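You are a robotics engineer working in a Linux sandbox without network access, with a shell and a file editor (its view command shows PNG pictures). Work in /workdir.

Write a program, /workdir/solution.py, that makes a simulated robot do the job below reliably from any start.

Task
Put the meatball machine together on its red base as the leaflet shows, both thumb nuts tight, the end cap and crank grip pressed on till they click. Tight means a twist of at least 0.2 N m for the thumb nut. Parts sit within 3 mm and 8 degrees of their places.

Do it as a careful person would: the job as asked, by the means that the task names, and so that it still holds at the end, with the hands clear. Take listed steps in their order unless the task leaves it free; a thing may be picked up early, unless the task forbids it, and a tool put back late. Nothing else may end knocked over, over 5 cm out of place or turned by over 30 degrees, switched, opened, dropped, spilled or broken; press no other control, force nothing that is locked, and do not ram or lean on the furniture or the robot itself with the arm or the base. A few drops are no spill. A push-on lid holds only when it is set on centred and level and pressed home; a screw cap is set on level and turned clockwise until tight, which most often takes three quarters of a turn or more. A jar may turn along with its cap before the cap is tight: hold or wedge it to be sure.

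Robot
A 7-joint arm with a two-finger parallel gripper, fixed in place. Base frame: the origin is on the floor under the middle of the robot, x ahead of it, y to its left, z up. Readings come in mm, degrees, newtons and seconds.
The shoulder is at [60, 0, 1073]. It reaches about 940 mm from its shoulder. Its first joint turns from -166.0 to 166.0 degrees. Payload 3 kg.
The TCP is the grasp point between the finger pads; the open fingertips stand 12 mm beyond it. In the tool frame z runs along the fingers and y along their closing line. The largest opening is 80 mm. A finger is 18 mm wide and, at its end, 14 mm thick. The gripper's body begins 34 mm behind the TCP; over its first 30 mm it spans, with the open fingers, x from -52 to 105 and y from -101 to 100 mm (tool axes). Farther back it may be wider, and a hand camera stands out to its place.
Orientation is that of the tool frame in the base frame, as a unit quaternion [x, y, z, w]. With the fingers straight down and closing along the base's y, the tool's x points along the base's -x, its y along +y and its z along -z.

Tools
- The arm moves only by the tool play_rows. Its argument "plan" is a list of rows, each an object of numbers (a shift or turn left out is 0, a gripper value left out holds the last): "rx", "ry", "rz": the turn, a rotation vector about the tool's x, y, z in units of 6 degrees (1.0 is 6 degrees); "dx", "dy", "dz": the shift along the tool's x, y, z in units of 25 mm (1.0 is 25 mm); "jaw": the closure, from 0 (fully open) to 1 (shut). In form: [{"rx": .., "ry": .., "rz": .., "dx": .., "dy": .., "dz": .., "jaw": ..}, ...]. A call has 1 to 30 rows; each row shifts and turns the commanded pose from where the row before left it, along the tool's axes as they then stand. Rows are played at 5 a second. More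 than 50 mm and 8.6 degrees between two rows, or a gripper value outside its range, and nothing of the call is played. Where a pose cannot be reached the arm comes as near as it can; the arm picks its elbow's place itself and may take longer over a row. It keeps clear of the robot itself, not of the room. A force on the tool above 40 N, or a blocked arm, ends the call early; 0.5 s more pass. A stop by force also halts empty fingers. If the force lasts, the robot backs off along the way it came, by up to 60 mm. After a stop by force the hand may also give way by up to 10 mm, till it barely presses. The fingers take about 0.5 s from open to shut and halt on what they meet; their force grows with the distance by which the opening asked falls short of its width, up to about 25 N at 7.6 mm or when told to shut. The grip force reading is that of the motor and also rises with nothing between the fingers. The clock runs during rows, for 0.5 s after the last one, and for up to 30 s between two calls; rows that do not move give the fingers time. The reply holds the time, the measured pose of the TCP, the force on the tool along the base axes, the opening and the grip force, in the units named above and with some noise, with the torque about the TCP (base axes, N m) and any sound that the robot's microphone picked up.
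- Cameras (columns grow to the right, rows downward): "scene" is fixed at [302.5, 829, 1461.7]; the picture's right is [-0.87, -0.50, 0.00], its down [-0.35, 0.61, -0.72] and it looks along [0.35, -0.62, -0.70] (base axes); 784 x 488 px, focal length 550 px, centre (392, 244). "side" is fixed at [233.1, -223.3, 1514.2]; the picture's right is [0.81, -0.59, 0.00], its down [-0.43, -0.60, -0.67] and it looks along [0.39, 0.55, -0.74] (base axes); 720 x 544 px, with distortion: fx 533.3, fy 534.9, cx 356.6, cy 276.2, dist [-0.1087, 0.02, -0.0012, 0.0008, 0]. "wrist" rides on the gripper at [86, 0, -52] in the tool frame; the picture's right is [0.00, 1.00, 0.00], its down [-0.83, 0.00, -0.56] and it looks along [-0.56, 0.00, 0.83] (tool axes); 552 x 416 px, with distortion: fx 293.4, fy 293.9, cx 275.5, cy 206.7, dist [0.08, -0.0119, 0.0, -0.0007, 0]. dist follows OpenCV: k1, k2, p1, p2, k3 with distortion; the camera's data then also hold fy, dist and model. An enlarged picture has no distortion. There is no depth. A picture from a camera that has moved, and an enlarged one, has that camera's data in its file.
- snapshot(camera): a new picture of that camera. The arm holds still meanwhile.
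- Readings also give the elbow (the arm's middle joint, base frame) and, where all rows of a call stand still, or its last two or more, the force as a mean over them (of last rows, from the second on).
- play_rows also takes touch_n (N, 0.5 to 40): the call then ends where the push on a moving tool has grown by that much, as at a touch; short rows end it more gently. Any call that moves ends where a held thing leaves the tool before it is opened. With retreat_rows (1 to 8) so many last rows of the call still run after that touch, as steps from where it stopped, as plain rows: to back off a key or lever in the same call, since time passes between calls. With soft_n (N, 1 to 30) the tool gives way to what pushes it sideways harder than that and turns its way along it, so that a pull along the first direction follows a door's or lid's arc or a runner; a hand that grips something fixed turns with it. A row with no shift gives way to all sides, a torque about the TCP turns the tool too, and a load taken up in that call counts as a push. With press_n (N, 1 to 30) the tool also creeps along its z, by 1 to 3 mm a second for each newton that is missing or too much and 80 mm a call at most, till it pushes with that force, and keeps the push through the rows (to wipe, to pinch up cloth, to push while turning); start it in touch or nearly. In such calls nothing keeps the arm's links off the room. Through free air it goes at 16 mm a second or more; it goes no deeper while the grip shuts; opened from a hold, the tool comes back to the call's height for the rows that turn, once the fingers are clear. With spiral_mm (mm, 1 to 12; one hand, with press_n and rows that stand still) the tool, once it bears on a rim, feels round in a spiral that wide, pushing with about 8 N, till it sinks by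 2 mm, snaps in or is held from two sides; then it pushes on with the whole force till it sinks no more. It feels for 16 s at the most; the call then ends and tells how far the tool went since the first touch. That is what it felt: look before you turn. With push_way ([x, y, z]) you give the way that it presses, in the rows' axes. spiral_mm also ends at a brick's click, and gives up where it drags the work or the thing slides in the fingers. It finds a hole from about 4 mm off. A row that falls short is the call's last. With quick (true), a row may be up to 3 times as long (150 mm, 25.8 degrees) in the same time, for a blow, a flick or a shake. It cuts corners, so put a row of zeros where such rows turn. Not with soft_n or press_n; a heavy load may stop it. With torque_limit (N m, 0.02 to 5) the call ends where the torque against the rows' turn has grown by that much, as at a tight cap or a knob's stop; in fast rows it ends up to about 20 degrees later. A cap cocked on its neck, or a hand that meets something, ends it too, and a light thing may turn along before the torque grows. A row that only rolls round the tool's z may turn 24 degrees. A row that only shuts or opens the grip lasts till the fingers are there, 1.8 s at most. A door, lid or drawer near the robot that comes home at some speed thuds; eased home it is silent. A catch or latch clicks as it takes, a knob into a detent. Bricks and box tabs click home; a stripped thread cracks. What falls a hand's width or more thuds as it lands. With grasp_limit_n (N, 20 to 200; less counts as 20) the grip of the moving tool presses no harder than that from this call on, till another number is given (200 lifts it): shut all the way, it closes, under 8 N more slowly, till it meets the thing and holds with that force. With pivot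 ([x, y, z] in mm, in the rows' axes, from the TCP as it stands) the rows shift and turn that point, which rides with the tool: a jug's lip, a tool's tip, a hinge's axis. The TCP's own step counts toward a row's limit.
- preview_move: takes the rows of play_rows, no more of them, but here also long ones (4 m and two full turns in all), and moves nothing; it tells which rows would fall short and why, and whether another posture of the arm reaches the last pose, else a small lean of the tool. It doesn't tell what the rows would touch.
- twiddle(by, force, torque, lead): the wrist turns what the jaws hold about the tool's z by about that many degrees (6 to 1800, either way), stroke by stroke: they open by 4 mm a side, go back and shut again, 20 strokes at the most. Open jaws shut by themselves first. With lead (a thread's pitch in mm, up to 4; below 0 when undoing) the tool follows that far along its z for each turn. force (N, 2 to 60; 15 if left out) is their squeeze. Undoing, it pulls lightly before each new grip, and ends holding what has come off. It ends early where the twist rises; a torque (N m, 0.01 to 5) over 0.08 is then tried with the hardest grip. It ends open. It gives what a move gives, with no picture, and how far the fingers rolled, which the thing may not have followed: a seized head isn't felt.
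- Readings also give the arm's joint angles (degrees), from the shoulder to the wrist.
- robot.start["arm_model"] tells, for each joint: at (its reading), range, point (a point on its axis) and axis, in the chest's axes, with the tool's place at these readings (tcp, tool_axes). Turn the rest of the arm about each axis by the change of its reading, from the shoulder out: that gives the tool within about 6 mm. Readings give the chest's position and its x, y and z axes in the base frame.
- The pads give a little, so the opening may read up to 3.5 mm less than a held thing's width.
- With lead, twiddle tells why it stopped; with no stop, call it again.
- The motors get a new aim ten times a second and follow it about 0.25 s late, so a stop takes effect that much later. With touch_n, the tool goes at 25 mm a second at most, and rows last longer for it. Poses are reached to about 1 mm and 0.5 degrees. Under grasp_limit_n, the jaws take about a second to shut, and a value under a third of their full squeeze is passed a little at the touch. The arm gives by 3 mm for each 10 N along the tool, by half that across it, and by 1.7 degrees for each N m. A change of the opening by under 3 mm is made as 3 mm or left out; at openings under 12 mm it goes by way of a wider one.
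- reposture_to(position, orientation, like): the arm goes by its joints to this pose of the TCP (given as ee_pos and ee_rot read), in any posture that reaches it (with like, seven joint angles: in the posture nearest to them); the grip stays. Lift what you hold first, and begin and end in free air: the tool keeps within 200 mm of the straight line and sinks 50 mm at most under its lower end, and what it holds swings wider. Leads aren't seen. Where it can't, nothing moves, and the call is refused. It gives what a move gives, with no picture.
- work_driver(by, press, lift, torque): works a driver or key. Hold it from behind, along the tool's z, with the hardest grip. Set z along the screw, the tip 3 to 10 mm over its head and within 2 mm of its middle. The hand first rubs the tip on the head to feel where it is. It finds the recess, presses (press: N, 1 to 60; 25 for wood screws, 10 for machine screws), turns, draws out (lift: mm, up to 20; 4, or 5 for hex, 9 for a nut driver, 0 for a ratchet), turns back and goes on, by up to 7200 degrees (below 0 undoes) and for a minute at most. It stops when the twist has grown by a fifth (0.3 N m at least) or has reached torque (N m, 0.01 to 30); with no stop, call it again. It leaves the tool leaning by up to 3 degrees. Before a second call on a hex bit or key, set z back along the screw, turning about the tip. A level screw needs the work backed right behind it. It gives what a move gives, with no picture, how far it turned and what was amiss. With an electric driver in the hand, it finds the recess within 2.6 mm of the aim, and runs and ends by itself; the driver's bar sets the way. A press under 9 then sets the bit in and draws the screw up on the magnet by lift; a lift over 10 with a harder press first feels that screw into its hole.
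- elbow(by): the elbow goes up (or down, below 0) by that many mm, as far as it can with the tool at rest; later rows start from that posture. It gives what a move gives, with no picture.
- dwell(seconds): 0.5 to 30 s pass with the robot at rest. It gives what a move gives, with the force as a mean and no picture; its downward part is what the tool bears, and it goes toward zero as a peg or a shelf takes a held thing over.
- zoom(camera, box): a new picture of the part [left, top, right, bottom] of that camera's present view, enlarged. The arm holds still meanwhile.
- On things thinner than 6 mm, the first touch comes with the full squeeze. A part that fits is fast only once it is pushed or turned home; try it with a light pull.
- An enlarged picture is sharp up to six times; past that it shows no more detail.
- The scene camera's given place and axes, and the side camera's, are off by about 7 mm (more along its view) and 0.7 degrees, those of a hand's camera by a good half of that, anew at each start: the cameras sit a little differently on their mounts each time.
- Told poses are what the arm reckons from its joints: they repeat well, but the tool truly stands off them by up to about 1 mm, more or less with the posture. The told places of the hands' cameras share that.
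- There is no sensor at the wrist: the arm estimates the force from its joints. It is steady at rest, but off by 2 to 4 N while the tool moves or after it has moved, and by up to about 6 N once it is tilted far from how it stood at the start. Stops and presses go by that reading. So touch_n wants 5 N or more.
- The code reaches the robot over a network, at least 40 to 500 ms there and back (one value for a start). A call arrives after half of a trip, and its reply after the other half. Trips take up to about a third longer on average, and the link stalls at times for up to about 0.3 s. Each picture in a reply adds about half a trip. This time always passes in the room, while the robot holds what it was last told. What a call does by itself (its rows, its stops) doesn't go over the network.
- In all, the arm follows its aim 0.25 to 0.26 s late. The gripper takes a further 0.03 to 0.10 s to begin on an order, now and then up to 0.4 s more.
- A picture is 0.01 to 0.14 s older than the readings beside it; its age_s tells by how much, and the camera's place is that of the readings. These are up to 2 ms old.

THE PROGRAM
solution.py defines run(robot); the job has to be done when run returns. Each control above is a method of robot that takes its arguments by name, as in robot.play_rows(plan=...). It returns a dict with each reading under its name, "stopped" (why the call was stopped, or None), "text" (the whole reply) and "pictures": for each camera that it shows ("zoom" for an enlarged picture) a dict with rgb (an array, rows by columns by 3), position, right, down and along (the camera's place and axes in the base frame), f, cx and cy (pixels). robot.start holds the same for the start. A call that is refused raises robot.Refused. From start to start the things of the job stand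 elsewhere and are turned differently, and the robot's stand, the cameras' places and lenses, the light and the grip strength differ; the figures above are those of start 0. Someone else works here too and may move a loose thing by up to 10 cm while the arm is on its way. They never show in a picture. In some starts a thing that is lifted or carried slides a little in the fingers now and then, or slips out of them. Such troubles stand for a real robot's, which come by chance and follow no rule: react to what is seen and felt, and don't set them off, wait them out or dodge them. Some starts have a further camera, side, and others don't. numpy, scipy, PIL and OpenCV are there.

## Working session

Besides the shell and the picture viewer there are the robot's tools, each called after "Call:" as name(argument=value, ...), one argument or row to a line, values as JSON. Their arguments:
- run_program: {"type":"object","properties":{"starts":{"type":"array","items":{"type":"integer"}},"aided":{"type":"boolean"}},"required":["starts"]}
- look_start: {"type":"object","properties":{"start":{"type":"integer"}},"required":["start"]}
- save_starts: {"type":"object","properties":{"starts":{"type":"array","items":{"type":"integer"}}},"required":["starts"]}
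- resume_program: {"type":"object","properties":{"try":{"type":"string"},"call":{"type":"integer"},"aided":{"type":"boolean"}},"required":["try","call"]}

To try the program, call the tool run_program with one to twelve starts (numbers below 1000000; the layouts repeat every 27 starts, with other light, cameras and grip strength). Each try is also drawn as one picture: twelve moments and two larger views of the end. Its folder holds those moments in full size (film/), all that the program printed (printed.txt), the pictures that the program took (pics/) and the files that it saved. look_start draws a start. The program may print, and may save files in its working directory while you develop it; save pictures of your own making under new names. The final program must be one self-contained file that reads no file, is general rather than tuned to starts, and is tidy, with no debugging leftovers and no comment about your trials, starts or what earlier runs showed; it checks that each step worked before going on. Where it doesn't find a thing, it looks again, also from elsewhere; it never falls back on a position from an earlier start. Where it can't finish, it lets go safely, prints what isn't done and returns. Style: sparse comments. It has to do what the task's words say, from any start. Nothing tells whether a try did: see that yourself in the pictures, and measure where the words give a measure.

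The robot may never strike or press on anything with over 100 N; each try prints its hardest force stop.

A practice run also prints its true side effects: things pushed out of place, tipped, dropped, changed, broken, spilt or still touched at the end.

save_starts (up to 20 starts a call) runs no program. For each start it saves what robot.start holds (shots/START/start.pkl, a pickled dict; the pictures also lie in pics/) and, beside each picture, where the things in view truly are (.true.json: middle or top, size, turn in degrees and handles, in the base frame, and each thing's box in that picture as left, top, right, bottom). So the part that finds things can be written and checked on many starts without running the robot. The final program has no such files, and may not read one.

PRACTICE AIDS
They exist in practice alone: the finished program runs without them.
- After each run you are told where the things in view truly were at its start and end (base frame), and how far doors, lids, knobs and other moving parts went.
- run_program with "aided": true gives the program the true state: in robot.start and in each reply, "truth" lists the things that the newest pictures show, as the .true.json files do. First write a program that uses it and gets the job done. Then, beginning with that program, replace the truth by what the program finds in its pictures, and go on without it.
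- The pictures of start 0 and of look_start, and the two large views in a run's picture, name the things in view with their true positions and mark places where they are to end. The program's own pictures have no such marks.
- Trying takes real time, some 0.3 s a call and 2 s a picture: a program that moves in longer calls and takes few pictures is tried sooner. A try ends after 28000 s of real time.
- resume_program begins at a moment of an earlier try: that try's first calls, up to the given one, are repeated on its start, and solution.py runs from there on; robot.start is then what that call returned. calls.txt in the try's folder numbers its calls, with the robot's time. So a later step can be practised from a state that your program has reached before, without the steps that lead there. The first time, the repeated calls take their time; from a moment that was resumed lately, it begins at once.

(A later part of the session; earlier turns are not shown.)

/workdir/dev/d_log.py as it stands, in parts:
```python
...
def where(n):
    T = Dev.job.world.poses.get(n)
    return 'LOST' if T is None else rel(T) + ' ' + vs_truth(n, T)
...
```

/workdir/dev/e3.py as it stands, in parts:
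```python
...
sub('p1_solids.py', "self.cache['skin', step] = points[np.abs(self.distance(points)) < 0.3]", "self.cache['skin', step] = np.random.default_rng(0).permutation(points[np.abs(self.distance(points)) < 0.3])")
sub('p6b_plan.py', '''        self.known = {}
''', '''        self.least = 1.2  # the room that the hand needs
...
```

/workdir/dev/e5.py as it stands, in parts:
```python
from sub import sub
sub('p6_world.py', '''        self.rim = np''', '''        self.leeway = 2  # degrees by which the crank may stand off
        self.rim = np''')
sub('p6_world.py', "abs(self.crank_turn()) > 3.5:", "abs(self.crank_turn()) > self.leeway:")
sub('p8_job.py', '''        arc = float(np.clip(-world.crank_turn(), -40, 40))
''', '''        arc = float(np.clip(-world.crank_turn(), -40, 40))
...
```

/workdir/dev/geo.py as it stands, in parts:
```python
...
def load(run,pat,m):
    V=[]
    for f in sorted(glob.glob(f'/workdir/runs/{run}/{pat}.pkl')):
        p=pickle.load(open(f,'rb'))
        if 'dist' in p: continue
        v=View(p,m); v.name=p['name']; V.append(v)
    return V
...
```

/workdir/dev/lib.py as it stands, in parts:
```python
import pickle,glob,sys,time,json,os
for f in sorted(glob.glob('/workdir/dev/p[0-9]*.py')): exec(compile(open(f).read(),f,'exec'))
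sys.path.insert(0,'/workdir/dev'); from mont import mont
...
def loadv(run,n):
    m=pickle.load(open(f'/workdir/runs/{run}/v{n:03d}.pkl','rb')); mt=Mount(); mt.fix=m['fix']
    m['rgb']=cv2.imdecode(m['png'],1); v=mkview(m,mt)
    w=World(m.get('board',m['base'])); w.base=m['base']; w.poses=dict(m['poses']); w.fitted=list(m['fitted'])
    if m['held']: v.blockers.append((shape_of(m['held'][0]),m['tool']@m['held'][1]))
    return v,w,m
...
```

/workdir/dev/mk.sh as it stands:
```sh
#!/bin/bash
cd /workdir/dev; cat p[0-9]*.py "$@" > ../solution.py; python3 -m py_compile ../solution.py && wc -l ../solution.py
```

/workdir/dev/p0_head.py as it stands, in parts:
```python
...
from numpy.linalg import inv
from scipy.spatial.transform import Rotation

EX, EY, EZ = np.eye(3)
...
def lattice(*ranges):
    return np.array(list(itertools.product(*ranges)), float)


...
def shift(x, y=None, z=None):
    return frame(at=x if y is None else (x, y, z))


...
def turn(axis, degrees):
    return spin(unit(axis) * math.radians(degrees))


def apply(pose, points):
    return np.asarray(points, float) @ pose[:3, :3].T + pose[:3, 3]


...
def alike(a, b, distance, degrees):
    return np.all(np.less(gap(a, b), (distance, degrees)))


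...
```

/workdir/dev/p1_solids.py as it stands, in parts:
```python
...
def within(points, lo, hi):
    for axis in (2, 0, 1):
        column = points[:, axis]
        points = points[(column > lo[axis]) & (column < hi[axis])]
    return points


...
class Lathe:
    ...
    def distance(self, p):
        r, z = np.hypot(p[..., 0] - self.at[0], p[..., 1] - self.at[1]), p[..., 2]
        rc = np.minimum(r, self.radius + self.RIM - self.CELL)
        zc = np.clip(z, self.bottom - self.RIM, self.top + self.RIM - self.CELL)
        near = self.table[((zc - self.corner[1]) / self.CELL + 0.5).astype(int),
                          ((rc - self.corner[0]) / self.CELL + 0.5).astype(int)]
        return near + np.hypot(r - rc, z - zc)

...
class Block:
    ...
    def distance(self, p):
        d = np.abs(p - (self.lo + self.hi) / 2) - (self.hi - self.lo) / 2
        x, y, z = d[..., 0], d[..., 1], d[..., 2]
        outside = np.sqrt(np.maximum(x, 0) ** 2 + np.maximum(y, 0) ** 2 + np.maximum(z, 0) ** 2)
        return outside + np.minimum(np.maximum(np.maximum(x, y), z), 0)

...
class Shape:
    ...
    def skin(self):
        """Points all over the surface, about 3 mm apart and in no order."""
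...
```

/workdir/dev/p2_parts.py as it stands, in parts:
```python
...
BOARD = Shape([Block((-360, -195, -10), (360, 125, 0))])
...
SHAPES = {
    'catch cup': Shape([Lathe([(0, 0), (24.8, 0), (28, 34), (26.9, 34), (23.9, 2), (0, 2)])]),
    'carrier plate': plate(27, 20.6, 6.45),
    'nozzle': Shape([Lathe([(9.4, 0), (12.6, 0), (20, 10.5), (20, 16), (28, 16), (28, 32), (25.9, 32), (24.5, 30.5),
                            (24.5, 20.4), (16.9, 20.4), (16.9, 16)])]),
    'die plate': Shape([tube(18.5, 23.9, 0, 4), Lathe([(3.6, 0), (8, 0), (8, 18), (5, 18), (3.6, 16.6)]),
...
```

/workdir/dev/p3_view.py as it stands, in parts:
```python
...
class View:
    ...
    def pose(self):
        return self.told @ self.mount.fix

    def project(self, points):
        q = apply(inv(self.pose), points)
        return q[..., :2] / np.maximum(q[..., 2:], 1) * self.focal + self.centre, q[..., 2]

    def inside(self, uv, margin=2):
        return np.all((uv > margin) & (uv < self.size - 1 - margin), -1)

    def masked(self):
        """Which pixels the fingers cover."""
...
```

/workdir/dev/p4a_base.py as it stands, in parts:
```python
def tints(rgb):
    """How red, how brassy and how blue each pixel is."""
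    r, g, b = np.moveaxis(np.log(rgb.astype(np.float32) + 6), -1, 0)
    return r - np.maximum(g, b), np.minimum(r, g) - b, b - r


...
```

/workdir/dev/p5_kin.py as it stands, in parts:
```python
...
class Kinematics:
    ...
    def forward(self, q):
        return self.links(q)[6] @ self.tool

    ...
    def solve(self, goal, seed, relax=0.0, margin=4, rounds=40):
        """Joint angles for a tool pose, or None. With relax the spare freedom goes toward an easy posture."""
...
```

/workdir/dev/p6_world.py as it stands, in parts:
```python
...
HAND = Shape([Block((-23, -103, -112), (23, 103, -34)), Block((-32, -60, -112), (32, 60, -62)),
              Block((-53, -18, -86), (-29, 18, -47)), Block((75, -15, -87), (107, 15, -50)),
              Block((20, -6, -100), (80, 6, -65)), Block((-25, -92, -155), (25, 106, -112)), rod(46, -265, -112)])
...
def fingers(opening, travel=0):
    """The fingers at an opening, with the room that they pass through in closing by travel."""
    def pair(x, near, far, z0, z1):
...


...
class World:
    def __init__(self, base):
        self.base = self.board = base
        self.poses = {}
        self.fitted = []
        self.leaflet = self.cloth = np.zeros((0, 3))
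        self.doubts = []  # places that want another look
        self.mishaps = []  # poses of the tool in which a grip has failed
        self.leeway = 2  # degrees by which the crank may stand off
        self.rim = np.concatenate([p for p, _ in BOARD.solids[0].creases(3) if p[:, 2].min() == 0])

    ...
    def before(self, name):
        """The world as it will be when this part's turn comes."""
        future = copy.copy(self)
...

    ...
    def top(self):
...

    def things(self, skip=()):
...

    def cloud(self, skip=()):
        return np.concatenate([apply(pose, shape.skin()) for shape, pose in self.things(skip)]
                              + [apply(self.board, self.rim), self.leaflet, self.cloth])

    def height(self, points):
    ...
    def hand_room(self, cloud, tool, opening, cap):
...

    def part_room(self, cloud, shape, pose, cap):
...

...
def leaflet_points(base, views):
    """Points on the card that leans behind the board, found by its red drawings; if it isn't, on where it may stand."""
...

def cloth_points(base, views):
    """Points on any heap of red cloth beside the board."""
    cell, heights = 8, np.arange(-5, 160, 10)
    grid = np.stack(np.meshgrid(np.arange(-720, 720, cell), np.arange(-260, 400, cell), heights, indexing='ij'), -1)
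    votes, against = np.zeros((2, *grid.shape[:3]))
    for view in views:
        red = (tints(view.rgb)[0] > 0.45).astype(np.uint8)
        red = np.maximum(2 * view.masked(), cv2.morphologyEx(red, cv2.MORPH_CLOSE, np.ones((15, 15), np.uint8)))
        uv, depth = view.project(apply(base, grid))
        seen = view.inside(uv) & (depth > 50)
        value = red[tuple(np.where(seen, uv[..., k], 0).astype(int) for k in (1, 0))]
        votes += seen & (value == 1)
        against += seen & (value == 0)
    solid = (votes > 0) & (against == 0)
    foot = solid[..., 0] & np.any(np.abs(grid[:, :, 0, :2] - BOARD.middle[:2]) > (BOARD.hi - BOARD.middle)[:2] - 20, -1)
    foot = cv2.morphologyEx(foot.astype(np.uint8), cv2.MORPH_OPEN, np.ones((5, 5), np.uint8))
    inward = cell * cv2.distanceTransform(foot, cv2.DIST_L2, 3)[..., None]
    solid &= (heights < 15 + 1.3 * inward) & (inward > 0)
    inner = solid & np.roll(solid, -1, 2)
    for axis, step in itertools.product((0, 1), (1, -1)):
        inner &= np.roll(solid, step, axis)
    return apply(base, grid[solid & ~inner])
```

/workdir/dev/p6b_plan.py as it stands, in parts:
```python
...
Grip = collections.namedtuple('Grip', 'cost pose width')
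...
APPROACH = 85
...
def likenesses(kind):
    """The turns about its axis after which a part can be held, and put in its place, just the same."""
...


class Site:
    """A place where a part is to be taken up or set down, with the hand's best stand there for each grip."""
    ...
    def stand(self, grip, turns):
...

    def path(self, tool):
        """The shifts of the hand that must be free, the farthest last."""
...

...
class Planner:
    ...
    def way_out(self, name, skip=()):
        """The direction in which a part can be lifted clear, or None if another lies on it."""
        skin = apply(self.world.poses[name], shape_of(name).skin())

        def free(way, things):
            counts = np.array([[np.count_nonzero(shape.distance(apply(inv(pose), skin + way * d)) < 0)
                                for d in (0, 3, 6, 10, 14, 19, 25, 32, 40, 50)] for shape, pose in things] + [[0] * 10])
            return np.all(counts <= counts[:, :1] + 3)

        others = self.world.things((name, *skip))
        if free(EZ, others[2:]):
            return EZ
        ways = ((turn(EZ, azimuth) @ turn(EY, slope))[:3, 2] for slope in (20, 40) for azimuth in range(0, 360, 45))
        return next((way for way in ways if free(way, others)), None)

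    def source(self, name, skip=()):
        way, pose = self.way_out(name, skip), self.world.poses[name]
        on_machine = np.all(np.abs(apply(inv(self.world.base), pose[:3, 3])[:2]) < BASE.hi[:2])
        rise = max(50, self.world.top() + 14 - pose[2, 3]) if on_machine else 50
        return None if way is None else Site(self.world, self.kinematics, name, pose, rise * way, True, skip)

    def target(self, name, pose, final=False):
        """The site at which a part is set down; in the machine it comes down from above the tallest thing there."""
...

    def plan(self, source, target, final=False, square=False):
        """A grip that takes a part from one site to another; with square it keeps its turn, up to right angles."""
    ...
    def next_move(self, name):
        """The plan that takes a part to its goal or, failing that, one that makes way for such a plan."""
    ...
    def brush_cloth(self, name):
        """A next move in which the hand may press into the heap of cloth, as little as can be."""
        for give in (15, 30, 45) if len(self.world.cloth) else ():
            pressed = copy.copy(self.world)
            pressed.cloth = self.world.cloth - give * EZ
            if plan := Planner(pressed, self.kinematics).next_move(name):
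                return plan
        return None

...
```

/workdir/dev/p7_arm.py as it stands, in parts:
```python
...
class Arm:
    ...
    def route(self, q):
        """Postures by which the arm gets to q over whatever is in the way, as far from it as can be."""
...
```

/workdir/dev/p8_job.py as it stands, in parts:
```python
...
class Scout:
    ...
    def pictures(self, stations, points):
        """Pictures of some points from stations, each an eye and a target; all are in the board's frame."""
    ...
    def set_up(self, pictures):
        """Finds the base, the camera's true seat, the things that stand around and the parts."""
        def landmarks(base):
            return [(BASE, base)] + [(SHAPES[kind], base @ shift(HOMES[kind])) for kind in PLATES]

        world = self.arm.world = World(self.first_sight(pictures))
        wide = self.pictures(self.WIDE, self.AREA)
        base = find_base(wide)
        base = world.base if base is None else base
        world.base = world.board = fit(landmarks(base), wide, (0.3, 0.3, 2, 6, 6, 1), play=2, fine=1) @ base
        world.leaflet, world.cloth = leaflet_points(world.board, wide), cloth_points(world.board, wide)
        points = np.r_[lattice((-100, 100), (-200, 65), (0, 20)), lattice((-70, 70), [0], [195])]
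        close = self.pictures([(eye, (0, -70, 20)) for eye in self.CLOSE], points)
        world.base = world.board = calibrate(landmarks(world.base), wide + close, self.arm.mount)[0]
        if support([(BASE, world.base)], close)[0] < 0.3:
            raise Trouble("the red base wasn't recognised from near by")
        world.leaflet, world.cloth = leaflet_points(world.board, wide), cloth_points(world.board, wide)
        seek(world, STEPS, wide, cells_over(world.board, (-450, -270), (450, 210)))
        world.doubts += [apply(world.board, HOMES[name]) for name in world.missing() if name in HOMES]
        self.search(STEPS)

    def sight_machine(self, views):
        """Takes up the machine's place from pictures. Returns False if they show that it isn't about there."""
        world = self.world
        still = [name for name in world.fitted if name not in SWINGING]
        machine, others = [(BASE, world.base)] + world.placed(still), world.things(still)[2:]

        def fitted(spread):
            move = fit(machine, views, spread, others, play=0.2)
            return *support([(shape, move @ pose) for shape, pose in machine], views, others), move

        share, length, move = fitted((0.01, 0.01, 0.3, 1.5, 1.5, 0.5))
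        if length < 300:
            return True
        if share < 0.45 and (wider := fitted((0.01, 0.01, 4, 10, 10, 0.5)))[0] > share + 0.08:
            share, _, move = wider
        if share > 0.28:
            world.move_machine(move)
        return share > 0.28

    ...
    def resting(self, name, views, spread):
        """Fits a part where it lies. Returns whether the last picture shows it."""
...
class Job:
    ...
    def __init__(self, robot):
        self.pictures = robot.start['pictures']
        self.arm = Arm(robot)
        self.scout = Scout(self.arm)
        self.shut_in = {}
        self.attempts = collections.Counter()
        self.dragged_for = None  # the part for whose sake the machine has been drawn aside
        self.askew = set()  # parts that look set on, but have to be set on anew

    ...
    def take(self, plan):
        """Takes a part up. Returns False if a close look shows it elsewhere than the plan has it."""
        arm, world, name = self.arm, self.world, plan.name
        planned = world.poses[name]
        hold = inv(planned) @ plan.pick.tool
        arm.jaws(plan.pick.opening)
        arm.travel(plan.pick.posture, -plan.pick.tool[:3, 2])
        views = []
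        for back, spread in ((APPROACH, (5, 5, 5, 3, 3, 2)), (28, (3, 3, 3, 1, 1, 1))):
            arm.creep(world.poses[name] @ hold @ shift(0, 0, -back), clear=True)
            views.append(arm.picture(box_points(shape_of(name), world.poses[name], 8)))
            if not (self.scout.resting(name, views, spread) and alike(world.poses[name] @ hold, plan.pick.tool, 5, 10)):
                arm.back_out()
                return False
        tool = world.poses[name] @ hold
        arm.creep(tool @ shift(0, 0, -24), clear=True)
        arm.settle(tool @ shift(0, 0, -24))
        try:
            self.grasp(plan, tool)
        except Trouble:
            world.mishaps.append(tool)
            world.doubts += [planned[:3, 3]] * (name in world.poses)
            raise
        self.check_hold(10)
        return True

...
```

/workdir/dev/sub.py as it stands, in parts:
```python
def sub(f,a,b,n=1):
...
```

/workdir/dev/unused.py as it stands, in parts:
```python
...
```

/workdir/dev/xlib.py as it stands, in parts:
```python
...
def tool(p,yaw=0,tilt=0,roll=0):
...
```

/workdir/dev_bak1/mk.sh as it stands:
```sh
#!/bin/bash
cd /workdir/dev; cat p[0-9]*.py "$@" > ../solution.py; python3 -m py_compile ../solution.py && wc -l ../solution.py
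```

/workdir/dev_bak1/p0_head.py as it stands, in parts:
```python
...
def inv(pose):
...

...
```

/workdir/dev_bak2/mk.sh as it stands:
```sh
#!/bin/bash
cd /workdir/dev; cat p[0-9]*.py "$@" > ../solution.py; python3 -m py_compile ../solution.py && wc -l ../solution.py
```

View /tmp/m.png

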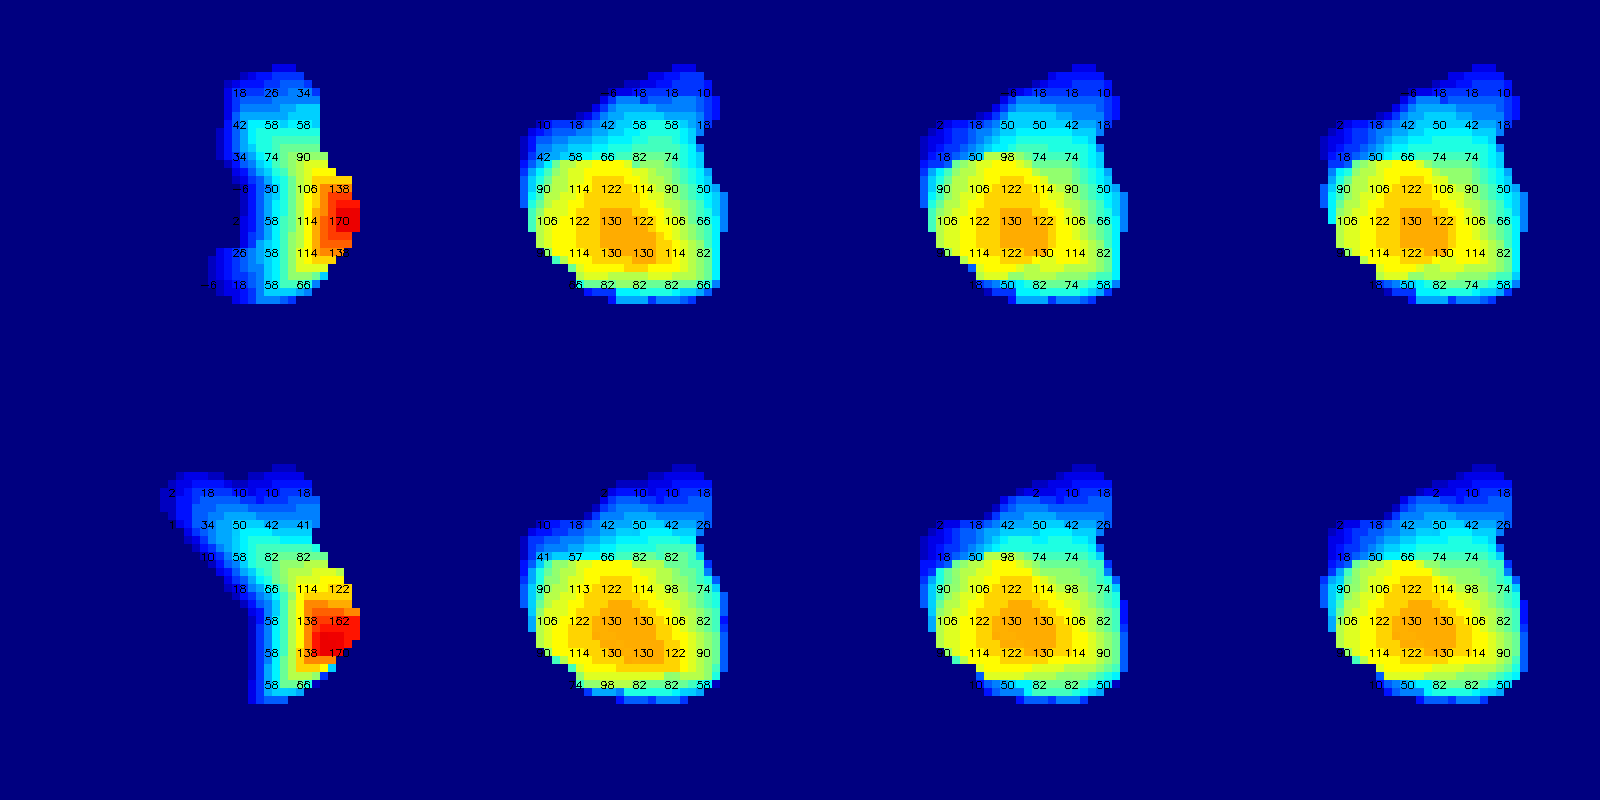

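```bash
cd /workdir/dev; cat sub.py; cp -r /workdir/dev /workdir/dev_bak3; cat > /tmp/e1.py <<'E'
import sys,re; sys.path.insert(0,'/workdir/dev')
from sub import sub
sub('p0_head.py',"from scipy.spatial.transform import Rotation","from scipy import ndimage\nfrom scipy.spatial.transform import Rotation")
s=open('p6_world.py').read()
s=s[:s.index('def cloth_points')]+'''def cloth_points(base, views, least):
    """Points on any heap of red cloth beside the board, as at least so many pictures outline it."""
    grid = np.moveaxis(np.mgrid[-760:760:8, -260:400:8, -6:220:8], 0, -1)
    votes, against = np.zeros((2, *grid.shape[:3]))
    for view in views:
        red = (tints(view.rgb)[0] > 0.45).astype(np.uint8)
        red = ndimage.binary_fill_holes(cv2.morphologyEx(red, cv2.MORPH_CLOSE, np.ones((25, 25), np.uint8)))
        uv, depth = view.project(apply(base, grid))
        seen = view.inside(uv) & (depth > 50)
        value = np.maximum(2 * view.masked(), red)[tuple(np.where(seen, uv[..., k], 0).astype(int) for k in (1, 0))]
        votes += seen & (value == 1)
        against += seen & (value == 0)
    beside = np.any(np.abs(grid[..., :2] - BOARD.middle[:2]) > (BOARD.hi - BOARD.middle)[:2] - 20, -1)
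    heaps = ndimage.label(ndimage.binary_opening((votes >= least) & (against == 0) & beside, np.ones((3, 3, 1))))[0]
    solid = heaps == 1 + np.bincount(heaps[..., 0].ravel(), minlength=2)[1:].argmax()
    return apply(base, grid[solid & ~ndimage.binary_erosion(solid, border_value=1)])


'''
open('p6_world.py','w').write(s)
sub('p6_world.py',"""        self.doubts = []  # places""","""        self.firm = 1  # the share of the heap of cloth that the hand keeps out of
        self.doubts = []  # places""")
sub('p6_world.py',"""        self.leeway = 2""","""        self.blind = []  # where a part was, and a place from which the camera couldn't see it
        self.leeway = 2""")
sub('p6_world.py',"""        return np.concatenate([apply(pose, shape.skin()) for shape, pose in self.things(skip)]
                              + [apply(self.board, self.rim), self.leaflet, self.cloth])
""","""        foot = (*self.cloth[:, :2].sum(0) / max(1, len(self.cloth)), self.board[2, 3] + BOARD.lo[2])
        return np.concatenate([apply(pose, shape.skin()) for shape, pose in self.things(skip)]
                              + [apply(self.board, self.rim), self.leaflet, foot + self.firm * (self.cloth - foot)])

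    def under_cloth(self, points):
        near = within(self.cloth, points.min(0) - 8, points.max(0) + (8, 8, 300))
        apart = near[:, None] - points[::10]
        return np.any((np.linalg.norm(apart[..., :2], axis=2) < 8) & (apart[..., 2] > 0))
""")
sub('p6b_plan.py','''        """The direction in which a part can be lifted clear, or None if another lies on it."""''','''        """The shift by which a part can be lifted clear, or None if another lies on it."""''')
sub('p6b_plan.py','''        others = self.world.things((name, *skip))
        if free(EZ, others[2:]):
            return EZ
        ways = ((turn(EZ, azimuth) @ turn(EY, slope))[:3, 2] for slope in (20, 40) for azimuth in range(0, 360, 45))
        return next((way for way in ways if free(way, others)), None)
''','''        def length(way):
            return next((d for d in range(50, 150, 10) if not self.world.under_cloth(skin + (d - 15) * way)), 150)

        others = self.world.things((name, *skip))
        slants = [(turn(EZ, yaw) @ turn(EY, slope))[:3, 2] for slope in (20, 40, 60) for yaw in range(0, 360, 45)]
        ways = sorted([EZ] + slants, key=length)
        return next((length(way) * way for way in ways if free(way, others[2:] if way is EZ else others)), None)
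''')
sub('p6b_plan.py','''        rise = max(50, self.world.top() + 14 - pose[2, 3]) if on_machine else 50
        return None if way is None else Site(self.world, self.kinematics, name, pose, rise * way, True, skip)
''','''        more = max(1, on_machine * (self.world.top() + 14 - pose[2, 3]) / 50)
        return None if way is None else Site(self.world, self.kinematics, name, pose, more * way, True, skip)
''')
sub('p6b_plan.py','''        for give in (15, 30, 45) if len(self.world.cloth) else ():
            pressed = copy.copy(self.world)
            pressed.cloth = self.world.cloth - give * EZ
''','''        pressed = copy.copy(self.world)
        for firm in (0.9, 0.8, 0.7, 0.6) if len(self.world.cloth) else ():
            pressed.firm = firm
''')
sub('p8_job.py',"""        world.leaflet, world.cloth = leaflet_points(world.board, wide), cloth_points(world.board, wide)
        points""","""        world.leaflet, world.cloth = leaflet_points(world.board, wide), cloth_points(world.board, wide, 2)
        points""")
sub('p8_job.py',"""        world.leaflet, world.cloth = leaflet_points(world.board, wide), cloth_points(world.board, wide)
        seek""","""        world.leaflet = leaflet_points(world.board, wide)
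        with contextlib.suppress(Trouble):
            self.measure_cloth(wide)
        seek""")
sub('p8_job.py',"""    def sight_machine(self""","""    def measure_cloth(self, views):
        world = self.world
        if len(world.cloth):
            x, y, _ = apply(inv(world.board), world.cloth).mean(0)
            stations = [((x - math.copysign(dx, x), y + dy, z), (x, y, 50)) for dx, dy, z in self.AROUND]
            views = views + self.pictures(stations, lattice((x - 190, x + 190), (y - 170, y + 170), (0, 150)))
            world.cloth = cloth_points(world.board, views, 4)

    def sight_machine(self""")
sub('p8_job.py',"""    AREA = ""","""    AROUND = ((270, 120, 300), (10, -60, 500), (200, -230, 260), (1, -330, 260))
    AREA = """)
E
python3 /tmp/e1.py; grep -n "def within" -A4 p*.py;  grep -n "def alike" -A5 p*.py
cat > /tmp/a7.py <<'E'
exec(open('/workdir/dev/lib.py').read())
for run,old in (('032_start19','030_start19'),('032_start15','027_start15')):
    V={n:loadv(run,n)[0] for n in range(1,17)}; w0=loadv(run,16)[1]
    wide=[V[n] for n in range(1,7)]
    c=apply(inv(w0.board),cloth_points(w0.board,wide,2)); print(c.mean(0))
    b,poses,_=pickle.load(open(f'/tmp/world_{old}.pkl','rb')); w=World(b); w.poses=poses
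    w.leaflet=leaflet_points(b,wide); w.cloth=cloth_points(b,wide+[V[n] for n in (11,12,14,15)],4)
    S=pickle.load(open(f'/workdir/shots/{run.split("start")[1]}/start.pkl','rb')); K=Kinematics(S)
    pickle.dump((b,poses,w.leaflet,w.cloth),open(f'/tmp/w_{run}.pkl','wb'))
    w=w.before('feed spindle')
    print('way',Planner(w,K).way_out('feed spindle'))
    for firm in (1,.9,.8,.7,.6):
        w.firm=firm; t=time.time(); p=Planner(w,K).next_move('feed spindle')
        print(firm,'%.0fs'%(time.time()-t),p and (p.name,p.final,round(p.cost,1),p.grip.width,p.grip.pose[:3,3],'z',p.pick.tool[:3,2],'x',p.pick.tool[:3,0],p.pick.opening))
E
python3 /tmp/a7.py
```

```text
def sub(f,a,b,n=1):
    f='/workdir/dev/'+f
    s=open(f).read(); assert s.count(a)>=1,(f,a); assert n==0 or s.count(a)==1,('many',f,a); open(f,'w').write(s.replace(a,b))
p1_solids.py:3:def within(points, lo, hi):
p1_solids.py-4-    for axis in (2, 0, 1):
p1_solids.py-5-        column = points[:, axis]
p1_solids.py-6-        points = points[(column > lo[axis]) & (column < hi[axis])]
p1_solids.py-7-    return points
p0_head.py:81:def alike(a, b, distance, degrees):
p0_head.py-82-    return np.all(np.less(gap(a, b), (distance, degrees)))
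p0_head.py-83-
p0_head.py-84-
p0_head.py-85-def heading(pose):
p0_head.py-86-    return math.degrees(math.atan2(pose[1, 0], pose[0, 0]))
[-428.9   -24.55   54.1 ]
way [ -0.   -51.42  61.28]
1 7s ('feed spindle', False, np.float64(8.9), 39.2, array([-7.  ,  0.  , 32.83]), 'z', array([ 0.06,  0.35, -0.93]), 'x', array([ 0.12, -0.93, -0.34]), 53)
0.9 6s ('feed spindle', False, np.float64(8.4), 39.2, array([-7.  ,  0.  , 36.17]), 'z', array([ 0.06,  0.35, -0.93]), 'x', array([ 0.12, -0.93, -0.34]), 53)
0.8 1s ('feed spindle', True, np.float64(8.8), 12, array([ 6.2 ,  0.  , 66.65]), 'z', array([ 0.56,  0.18, -0.81]), 'x', array([-0.02,  0.98,  0.21]), 26)
0.7 2s ('feed spindle', True, np.float64(6.3), 12, array([ 7.95,  0.  , 68.74]), 'z', array([ 0.55,  0.01, -0.83]), 'x', array([0.07, 1.  , 0.06]), 26)
0.6 4s ('feed spindle', True, np.float64(4.5), 12, array([-4.06,  0.  , 68.46]), 'z', array([ 0.53, -0.16, -0.83]), 'x', array([-0.17, -0.98,  0.08]), 26)
[-434.13  -21.42   55.44]
way [17.1   0.   46.98]
1 1s None
0.9 1s None
0.8 1s None
0.7 6s ('feed spindle', False, np.float64(16.6), 51, array([-7.95,  1.32, 33.32]), 'z', array([-0.27,  0.33, -0.91]), 'x', array([-0.01, -0.94, -0.34]), 56)
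0.6 6s ('feed spindle', False, np.float64(14.2), 51, array([-7.93,  0.75, 32.75]), 'z', array([-0.12,  0.49, -0.86]), 'x', array([ 0.05, -0.87, -0.5 ]), 59)
```

```bash
cd /workdir/dev; cat > /tmp/e2.py <<'E'
import sys,re; sys.path.insert(0,'/workdir/dev')
from sub import sub
sub('p6_world.py',"""        self.blind = []  # where a part was, and a place from which the camera couldn't see it
""","")
sub('p8_job.py',"""        self.askew = set()""","""        self.unseen = []  # grips on the way to which the camera didn't show the part
        self.askew = set()""")
sub('p8_job.py',"""        views = []
        for back, spread in ((APPROACH""","""        views, hidden = [], sum(alike(plan.pick.tool, tool, 25, 30) for tool in self.unseen) > 1
        for back, spread in ((APPROACH""")
sub('p8_job.py',"""            if not (self.scout.resting(name, views, spread) and alike(world.poses[name] @ hold, plan.pick.tool, 5, 10)):
""","""            if not self.scout.resting(name, views, spread):
                self.unseen.append(plan.pick.tool)
                if hidden:  # it is found here again and again, so it just can't be seen from this side
                    world.poses[name], world.doubts, views = planned, [], []
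            if name not in world.poses or not alike(world.poses[name] @ hold, plan.pick.tool, 5, 10):
""")
E
python3 /tmp/e2.py; grep -a "TAKE\|grasped\|TROUBLE\|NOT TAKEN" ../runs/029_start15/log.txt | grep -a -A3 spindle | cut -c1-220
cat > /tmp/a8.py <<'E'
exec(open('/workdir/dev/lib.py').read())
for run in ('032_start19','032_start15'):
    b,poses,leaf,cloth=pickle.load(open(f'/tmp/w_{run}.pkl','rb')); w=World(b); w.poses=poses; w.leaflet=leaf; w.cloth=cloth
    S=pickle.load(open(f'/workdir/shots/{run.split("start")[1]}/start.pkl','rb'))
    class R: start=S
    arm=Arm(R); K=arm.kinematics
    w=w.before('feed spindle'); arm.world=w
    P=Planner(w,K); p=P.next_move('feed spindle') or P.brush_cloth('feed spindle')
    cloud=w.cloud(('feed spindle',))
    print(run,'room at grip',w.hand_room(w.cloth,p.pick.tool,p.pick.opening,60),'approach',w.hand_room(w.cloth,K.forward(p.pick.posture),p.pick.opening,60),'lifted',w.hand_room(w.cloth,shift(p.lift)@p.pick.tool,p.grip.width,60))
    for f in (.9,.8,.7):
        foot=np.array([*w.cloth[:,:2].mean(0),740]); c=foot+f*(w.cloth-foot); l=apply(inv(p.pick.tool),c); d=np.minimum(HAND.distance(l),fingers(p.pick.opening).distance(l)); print(f,d.min(),l[d.argmin()])
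    arm.reading={**S,'width':p.pick.opening}
    try: print(len(arm.route(p.pick.posture)))
    except Trouble as t: print(t)
    pose=w.poses.pop('feed spindle'); arm.held='feed spindle',inv(p.pick.tool)@pose
    q=K.solve(shift(p.lift)@p.pick.tool,p.pick.posture); arm.reading={**S,'width':p.grip.width,'joint angles':q}
    print('part room',w.part_room(w.cloth,SHAPES['feed spindle'],shift(p.lift)@pose,60))
    st=Planner(w,K).target('feed spindle',p.goal).stand(Grip(0,inv(arm.held[1]),p.grip.width+1.5),likenesses('feed spindle')[:1])
    try: print(len(arm.route(st.posture)))
    except Trouble as t: print(t)
E
python3 /tmp/a8.py
```

```text
[211 319s/594]   TAKE feed spindle aside cost 15.2 w 51.0 open 56 tau 117 (-390.1 -31.1 14.8 | -5.5 78.1 yaw 13) q [ 87.  55.  -1.  74.  -3.  33. -86.]
[221 346s/845]   grasped w 45.6 force 40.9
[230 360s/875]   TAKE feed spindle final cost 7.8 w 12.0 open 26 tau 70 (-151.7 -54.4 24.5 | 25.6 -62.0 yaw -133) q [ 58.  23.  11. 145.  -9. -18.   6.]
[241 380s/902]   grasped w 10.8 force 41.3
[257 406s/955]   TAKE hopper final cost 4.3 w 4.0 open 18 tau 40 (-170.3 50.4 0.5 | 0.2 -0.2 yaw 45) q [ 89.  60.  -8.  59. -30.  80. -55.]
[267 424s/982]   TROUBLE in grasp the hopper slipped out of the fingers
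032_start19 room at grip 6.100644423803511 approach 55.2626525856272 lifted 60
0.9 15.43037556982161 [-23.41 -40.16  17.51]
0.8 25.17215195225613 [-31.42 -39.68  23.44]
0.7 34.55343268915909 [-41.35 -39.73  24.14]
2
part room 17.925138019673113
2
032_start15 room at grip -19.614195534350074 approach 27.546415493172198 lifted 1.5543132945513207
0.9 -15.525990930980242 [ -7.47  86.23 -50.51]
0.8 -6.86804316373707 [-12.42  95.98 -40.87]
0.7 3.281832214241469 [-10.06  45.69  12.35]
2
part room 13.929119879634317
2
```

```bash
cd /workdir/dev; ./mk.sh; python3 unused.py; ./mk.sh d_log.py
```

```text
2410 ../solution.py
0 lines over 120
2544 ../solution.py
```

Call:
run_program(
  starts=[19,28],
  aided=true,
)

```text
start 19: the program ran to its end; ended at 1126 s after 688 calls; force stops 0; side effects: none; picture: runs/033_start19/film.png
truly, at the start (base frame, mm): catch cup middle [480.0, 360.0, 767.0], turned -90.0 degrees; carrier plate middle [518.0, 210.0, 766.0], turned -90.0 degrees; nozzle middle [531.0, 453.0, 766.0], turned -136.0 degrees; die plate middle [404.0, 512.0, 749.0], turned 6.0 degrees; barrel middle [718.0, 229.0, 776.0], turned 4.0 degrees; feed spindle middle [563.0, 616.0, 773.0], turned 43.0 degrees; hopper middle [695.0, 449.0, 765.0], turned -95.0 degrees; bridge bar middle [452.0, 210.0, 766.0], turned -90.0 degrees; bearing bush middle [462.0, 60.0, 762.0], turned 23.0 degrees; crank middle [687.0, 28.0, 767.0], turned -145.0 degrees; thumb nut middle [704.0, -45.0, 757.0], turned -105.0 degrees; thumb nut middle [724.0, 141.0, 757.0], turned -101.0 degrees; end cap middle [571.0, -90.0, 758.0], turned 161.0 degrees; crank grip middle [540.0, -20.0, 761.0], turned -25.0 degrees; machine base middle [625.0, 210.0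, 844.0], turned -90.0 degrees; blue work board middle [590.0, 210.0, 760.0], turned -90.0 degrees
truly, at the end (base frame, mm): catch cup middle [625.0, 210.0, 783.0], turned -105.0 degrees; carrier plate middle [624.0, 210.0, 826.0], turned -90.0 degrees; nozzle middle [625.0, 210.0, 830.0], turned -70.0 degrees; die plate middle [624.0, 210.0, 844.0], turned 94.0 degrees; barrel middle [625.0, 210.0, 865.0], turned 124.0 degrees; feed spindle middle [625.0, 211.0, 904.0], turned -89.0 degrees; hopper middle [625.0, 210.0, 898.0], turned 100.0 degrees; bridge bar middle [625.0, 211.0, 922.0], turned 90.0 degrees; bearing bush middle [625.0, 211.0, 931.0], turned -150.0 degrees; crank middle [625.0, 178.0, 959.0], turned -89.0 degrees; thumb nut middle [625.0, 144.0, 933.0], turned 94.0 degrees; thumb nut middle [625.0, 276.0, 933.0], turned -157.0 degrees; end cap middle [625.0, 210.0, 963.0], turned -125.0 degrees; crank grip middle [626.0, 145.0, 971.0], turned -6.0 degrees; machine base middle [625.0, 210.0, 844.0], turned -90.0 degrees; blue work board middle [590.0, 210.0, 760.0], turned -90.0 degrees
The machine is put together.
fitted 14 robot 1126 s, real 2953 s

start 28: the program ran to its end; ended at 1335 s after 764 calls; force stops 0; side effects: none; picture: runs/033_start28/film.png
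truly, at the start (base frame, mm): catch cup middle [82.0, 577.0, 763.0], turned 40.0 degrees; carrier plate middle [253.0, 550.0, 766.0], turned -45.0 degrees; nozzle middle [78.0, 832.0, 766.0], turned -154.0 degrees; die plate middle [13.0, 651.0, 756.0], turned 121.0 degrees; barrel middle [191.0, 700.0, 776.0], turned -45.0 degrees; feed spindle middle [325.0, 859.0, 757.0], turned 5.0 degrees; hopper middle [244.0, 781.0, 765.0], turned -45.0 degrees; bridge bar middle [206.0, 503.0, 766.0], turned -45.0 degrees; bearing bush middle [566.0, 483.0, 762.0], turned -176.0 degrees; crank middle [308.0, 433.0, 767.0], turned -129.0 degrees; thumb nut middle [492.0, 387.0, 757.0], turned -10.0 degrees; thumb nut middle [405.0, 397.0, 757.0], turned -33.0 degrees; end cap middle [438.0, 311.0, 758.0], turned -45.0 degrees; crank grip middle [371.0, 261.0, 751.0], turned 95.0 degrees
truly, at the end (base frame, mm): catch cup middle [354.0, 594.0, 783.0], turned -178.0 degrees; carrier plate middle [355.0, 595.0, 826.0], turned -45.0 degrees; nozzle middle [354.0, 595.0, 830.0], turned 162.0 degrees; die plate middle [354.0, 595.0, 844.0], turned -45.0 degrees; barrel middle [354.0, 594.0, 865.0], turned 40.0 degrees; feed spindle middle [355.0, 595.0, 904.0], turned -45.0 degrees; hopper middle [355.0, 595.0, 898.0], turned 51.0 degrees; bridge bar middle [355.0, 595.0, 922.0], turned -45.0 degrees; bearing bush middle [355.0, 595.0, 931.0], turned 124.0 degrees; crank middle [379.0, 572.0, 959.0], turned -45.0 degrees; thumb nut middle [401.0, 548.0, 933.0], turned 21.0 degrees; thumb nut middle [308.0, 641.0, 933.0], turned 98.0 degrees; end cap middle [356.0, 594.0, 963.0], turned 67.0 degrees; crank grip middle [402.0, 548.0, 971.0], turned 71.0 degrees; machine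 base middle [354.0, 595.0, 844.0], turned -45.0 degrees; blue work board middle [304.0, 601.0, 760.0], turned -45.0 degrees
feed spindle: the hopper slipped out of the fingers
hopper: the hopper slipped out of the fingers
bearing bush: the bearing bush slipped out of the fingers
The machine is put together.
fitted 14 robot 1334 s, real 3208 s
```

```bash
cd /workdir/dev; ./mk.sh; python3 unused.py; cp ../solution.py final_v2.txt; for r in 033_start19 033_start28; do echo == $r; grep -a "TAKE\|TROUBLE\|NOT TAKEN\|DRAG\|CRASH\|EASED" ../runs/$r/log.txt | cut -c1-135; done
```

```text
2410 ../solution.py
0 lines over 120
== 033_start19
[72 59s/165]   TAKE catch cup final cost 0.7 w 55.5 open 70 tau 0 (-149.7 -144.9 -0.6 | -0.0 0.0 yaw -30) q [ 41.  20.   0. 127.   0.  
[95 133s/248]   TAKE carrier plate final cost 2.2 w 8.5 open 16 tau 0 (-0.1 -106.9 13.1 | -0.0 0.0 yaw -180) q [ 26.  11.   0. 141.   0
[117 173s/313]   TAKE nozzle final cost 1.5 w 56.0 open 70 tau 0 (-243.1 -94.3 1.0 | -0.0 0.0 yaw -111) q [ 44.  32.   0. 104.   0.  44
[141 219s/382]   TAKE die plate final cost 4.2 w 16.0 open 30 tau 0 (-302.4 -220.6 -9.8 | -0.0 0.0 yaw 6) q [ 56.  29.   0. 113.   0.  
[163 263s/450]   TAKE barrel final cost 1.1 w 47.8 open 62 tau 10 (-19.2 93.2 1.4 | -0.0 0.0 yaw 90) q [  18.   47.    1.   74.    3.  
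[186 306s/524]   TAKE feed spindle aside cost 9.3 w 39.2 open 53 tau 110 (-350.7 -52.7 1.6 | -69.5 -7.0 yaw 138) q [28. 51. 14. 84. 43.
[205 345s/664]   TAKE feed spindle final cost 9.4 w 12.0 open 26 tau 80 (-158.5 -58.5 26.8 | 32.3 -54.7 yaw -174) q [ 73.  22. -32. 144
[229 386s/739]   TAKE hopper final cost 4.4 w 4.0 open 18 tau 40 (-239.1 69.2 0.6 | -0.0 0.0 yaw 89) q [ 54.  62.  -8.  57. -31.  78. -
[236 400s/755]   NOT TAKEN
[256 411s/774]   TAKE hopper final cost 4.5 w 4.0 open 18 tau 40 (-165.3 26.3 0.2 | -0.0 0.0 yaw 90) q [ 49.  67.  -6.  45. -22.  98. -
[279 453s/842]   TAKE bridge bar final cost 2.5 w 28.0 open 42 tau 30 (-0.3 -173.3 11.1 | -0.0 0.0 yaw 0) q [ 43.  19.  -3. 128. -26.  
[306 496s/915]   TAKE bearing bush final cost 1.4 w 24.0 open 38 tau 0 (149.1 -163.8 -1.5 | -0.0 0.0 yaw 90) q [  8.   2.   0. 155.   0
[329 541s/1051]   EASED (-0.6 1.2 167.2 | 0.2 -0.3 yaw -90)
[332 546s/1062]   TAKE thumb nut 1 final cost 1.2 w 24.6 open 39 tau 0 (254.4 78.2 -0.9 | 0.7 2.9 yaw 90) q [  -4.   35.    0.  101.   
[431 712s/1691]   TAKE thumb nut 2 aside cost 2.0 w 24.6 open 39 tau 20 (67.8 100.8 -0.7 | -0.0 0.0 yaw 90) q [   4.   49.    4.   76. 
[450 745s/1746]   TAKE thumb nut 2 final cost 1.4 w 24.6 open 39 tau 0 (309.6 53.8 -2.1 | -0.0 0.0 yaw 126) q [ -9.  30.   0. 111.   0.
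[579 948s/2460]   TAKE crank final cost 6.0 w 21.6 open 36 tau 30 (163.3 89.0 0.1 | -0.0 0.0 yaw -54) q [  3.  68.  16.  43. -26.  99. 
[603 980s/2524]   TAKE end cap final cost 1.7 w 18.0 open 32 tau 0 (300.0 -53.1 -1.6 | -0.0 0.0 yaw 90) q [-10.  17.   0. 134.   0.  30
[648 1052s/2744]   TAKE crank grip final cost 4.1 w 22.4 open 36 tau 40 (212.4 -72.3 8.0 | 55.5 -34.2 yaw -33) q [-25.  15.   3. 145.  
== 033_start28
[74 77s/159]   TAKE catch cup final cost 0.9 w 55.5 open 70 tau 0 (-139.8 -203.7 -3.1 | -0.2 -17.3 yaw -115) q [108.  21. -18. 133. -23
[99 159s/245]   TAKE carrier plate final cost 2.3 w 8.5 open 16 tau 0 (-0.1 -106.3 12.4 | -0.1 0.1 yaw 0) q [ 72.  21.   0. 125.   0.  
[122 206s/325]   TAKE nozzle final cost 5.2 w 56.0 open 70 tau 40 (-323.5 -31.1 0.7 | -0.1 0.1 yaw 45) q [  86.   47.    3.   99.    1.
[145 258s/401]   TAKE die plate final cost 4.5 w 16.0 open 30 tau 0 (-241.6 -201.8 -3.0 | -0.3 -19.2 yaw -105) q [ 109.   30.  -12.  11
[167 305s/468]   TAKE barrel final cost 0.7 w 47.8 open 62 tau 0 (-150.2 -44.7 0.6 | -0.1 0.1 yaw 5) q [79. 43.  0. 86.  0. 51. 75.]
[191 352s/553]   DRAG [ 31.7 -30.6   0.2]
[201 392s/632]   DRAGGED [40.9 -1.5 -0.5]
[221 406s/657]   TAKE hopper aside cost 1.7 w 4.0 open 18 tau 0 (-209.3 51.6 0.1 | 0.1 -0.1 yaw 46) q [ 80.  62.   0.  51.   0.  67. -1
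[233 431s/695]   TROUBLE in bring the hopper slipped out of the fingers
[233 431s/695]   TROUBLE in advance the hopper slipped out of the fingers
[255 449s/728]   TAKE feed spindle aside cost 15.8 w 51.0 open 65 tau 111 (-158.1 132.2 10.2 | -58.8 31.1 yaw 52) q [ 101.   67.  -37. 
[277 499s/791]   TAKE feed spindle final cost 7.2 w 12.0 open 26 tau 80 (-195.7 -58.6 28.4 | 32.9 -54.2 yaw 175) q [ 84.  26.  -3. 130.
[300 544s/898]   EASED (-1.3 1.0 94.9 | 0.0 -0.4 yaw 60)
[303 551s/913]   TAKE hopper final cost 4.3 w 4.0 open 18 tau 40 (-224.3 23.2 0.3 | -0.1 0.1 yaw 6) q [ 97.  58.  -9.  65. -33.  71. -6
[313 570s/941]   TROUBLE in grasp the hopper slipped out of the fingers
[313 570s/941]   TROUBLE in take the hopper slipped out of the fingers
[313 570s/941]   TROUBLE in advance the hopper slipped out of the fingers
[336 589s/970]   TAKE hopper final cost 4.3 w 4.0 open 18 tau 40 (-193.4 -11.8 0.3 | -0.1 0.1 yaw 46) q [ 96.  65.  -7.  50. -27.  89. 
[359 636s/1061]   TAKE bridge bar final cost 2.5 w 28.0 open 42 tau 30 (-37.4 -169.6 11.3 | 0.1 -1.3 yaw 1) q [ 89.  29.  -4. 113. -25.
[385 679s/1142]   TAKE bearing bush final cost 1.2 w 24.0 open 38 tau 0 (229.9 73.8 -1.3 | -0.0 -0.3 yaw 46) q [44. 41.  0. 91.  0. 48.
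[396 700s/1171]   TROUBLE in grasp the bearing bush slipped out of the fingers
[396 700s/1171]   TROUBLE in take the bearing bush slipped out of the fingers
[396 700s/1171]   TROUBLE in advance the bearing bush slipped out of the fingers
[420 719s/1212]   TAKE bearing bush final cost 12.0 w 24.0 open 32 tau 80 (217.4 82.1 10.6 | -53.5 36.5 yaw 59) q [  17.   64.   53.   
[443 783s/1357]   EASED (-0.3 0.6 167.2 | 0.1 -0.3 yaw 75)
[446 788s/1368]   TAKE thumb nut 1 final cost 1.2 w 24.6 open 39 tau 0 (245.4 -46.3 -1.2 | 0.9 -1.0 yaw 45) q [ 41.  24.   1. 122.   1.
[530 938s/1966]   TAKE thumb nut 2 final cost 1.4 w 24.6 open 39 tau 0 (176.2 -102.0 -0.1 | -0.5 -0.8 yaw 46) q [  49.   17.   -0.  133
[553 977s/2067]   EASED (-67.4 -0.7 180.8 | -0.0 0.2 yaw -178)
[654 1142s/2742]   TAKE crank final cost 3.1 w 21.6 open 36 tau 0 (77.7 -116.2 -1.1 | -1.5 -0.0 yaw -84) q [ 61.  17.  -1. 132.  -2.  3
[678 1179s/2816]   TAKE end cap final cost 1.9 w 18.0 open 32 tau 0 (260.5 -139.3 -0.4 | -0.7 0.5 yaw 45) q [ 40.  13.  -0. 139.  -1.  
[723 1260s/3038]   TAKE crank grip final cost 5.6 w 20.0 open 34 tau 50 (261.9 -206.3 -0.4 | -39.2 -50.8 yaw -132) q [  45.    4.    2.
```

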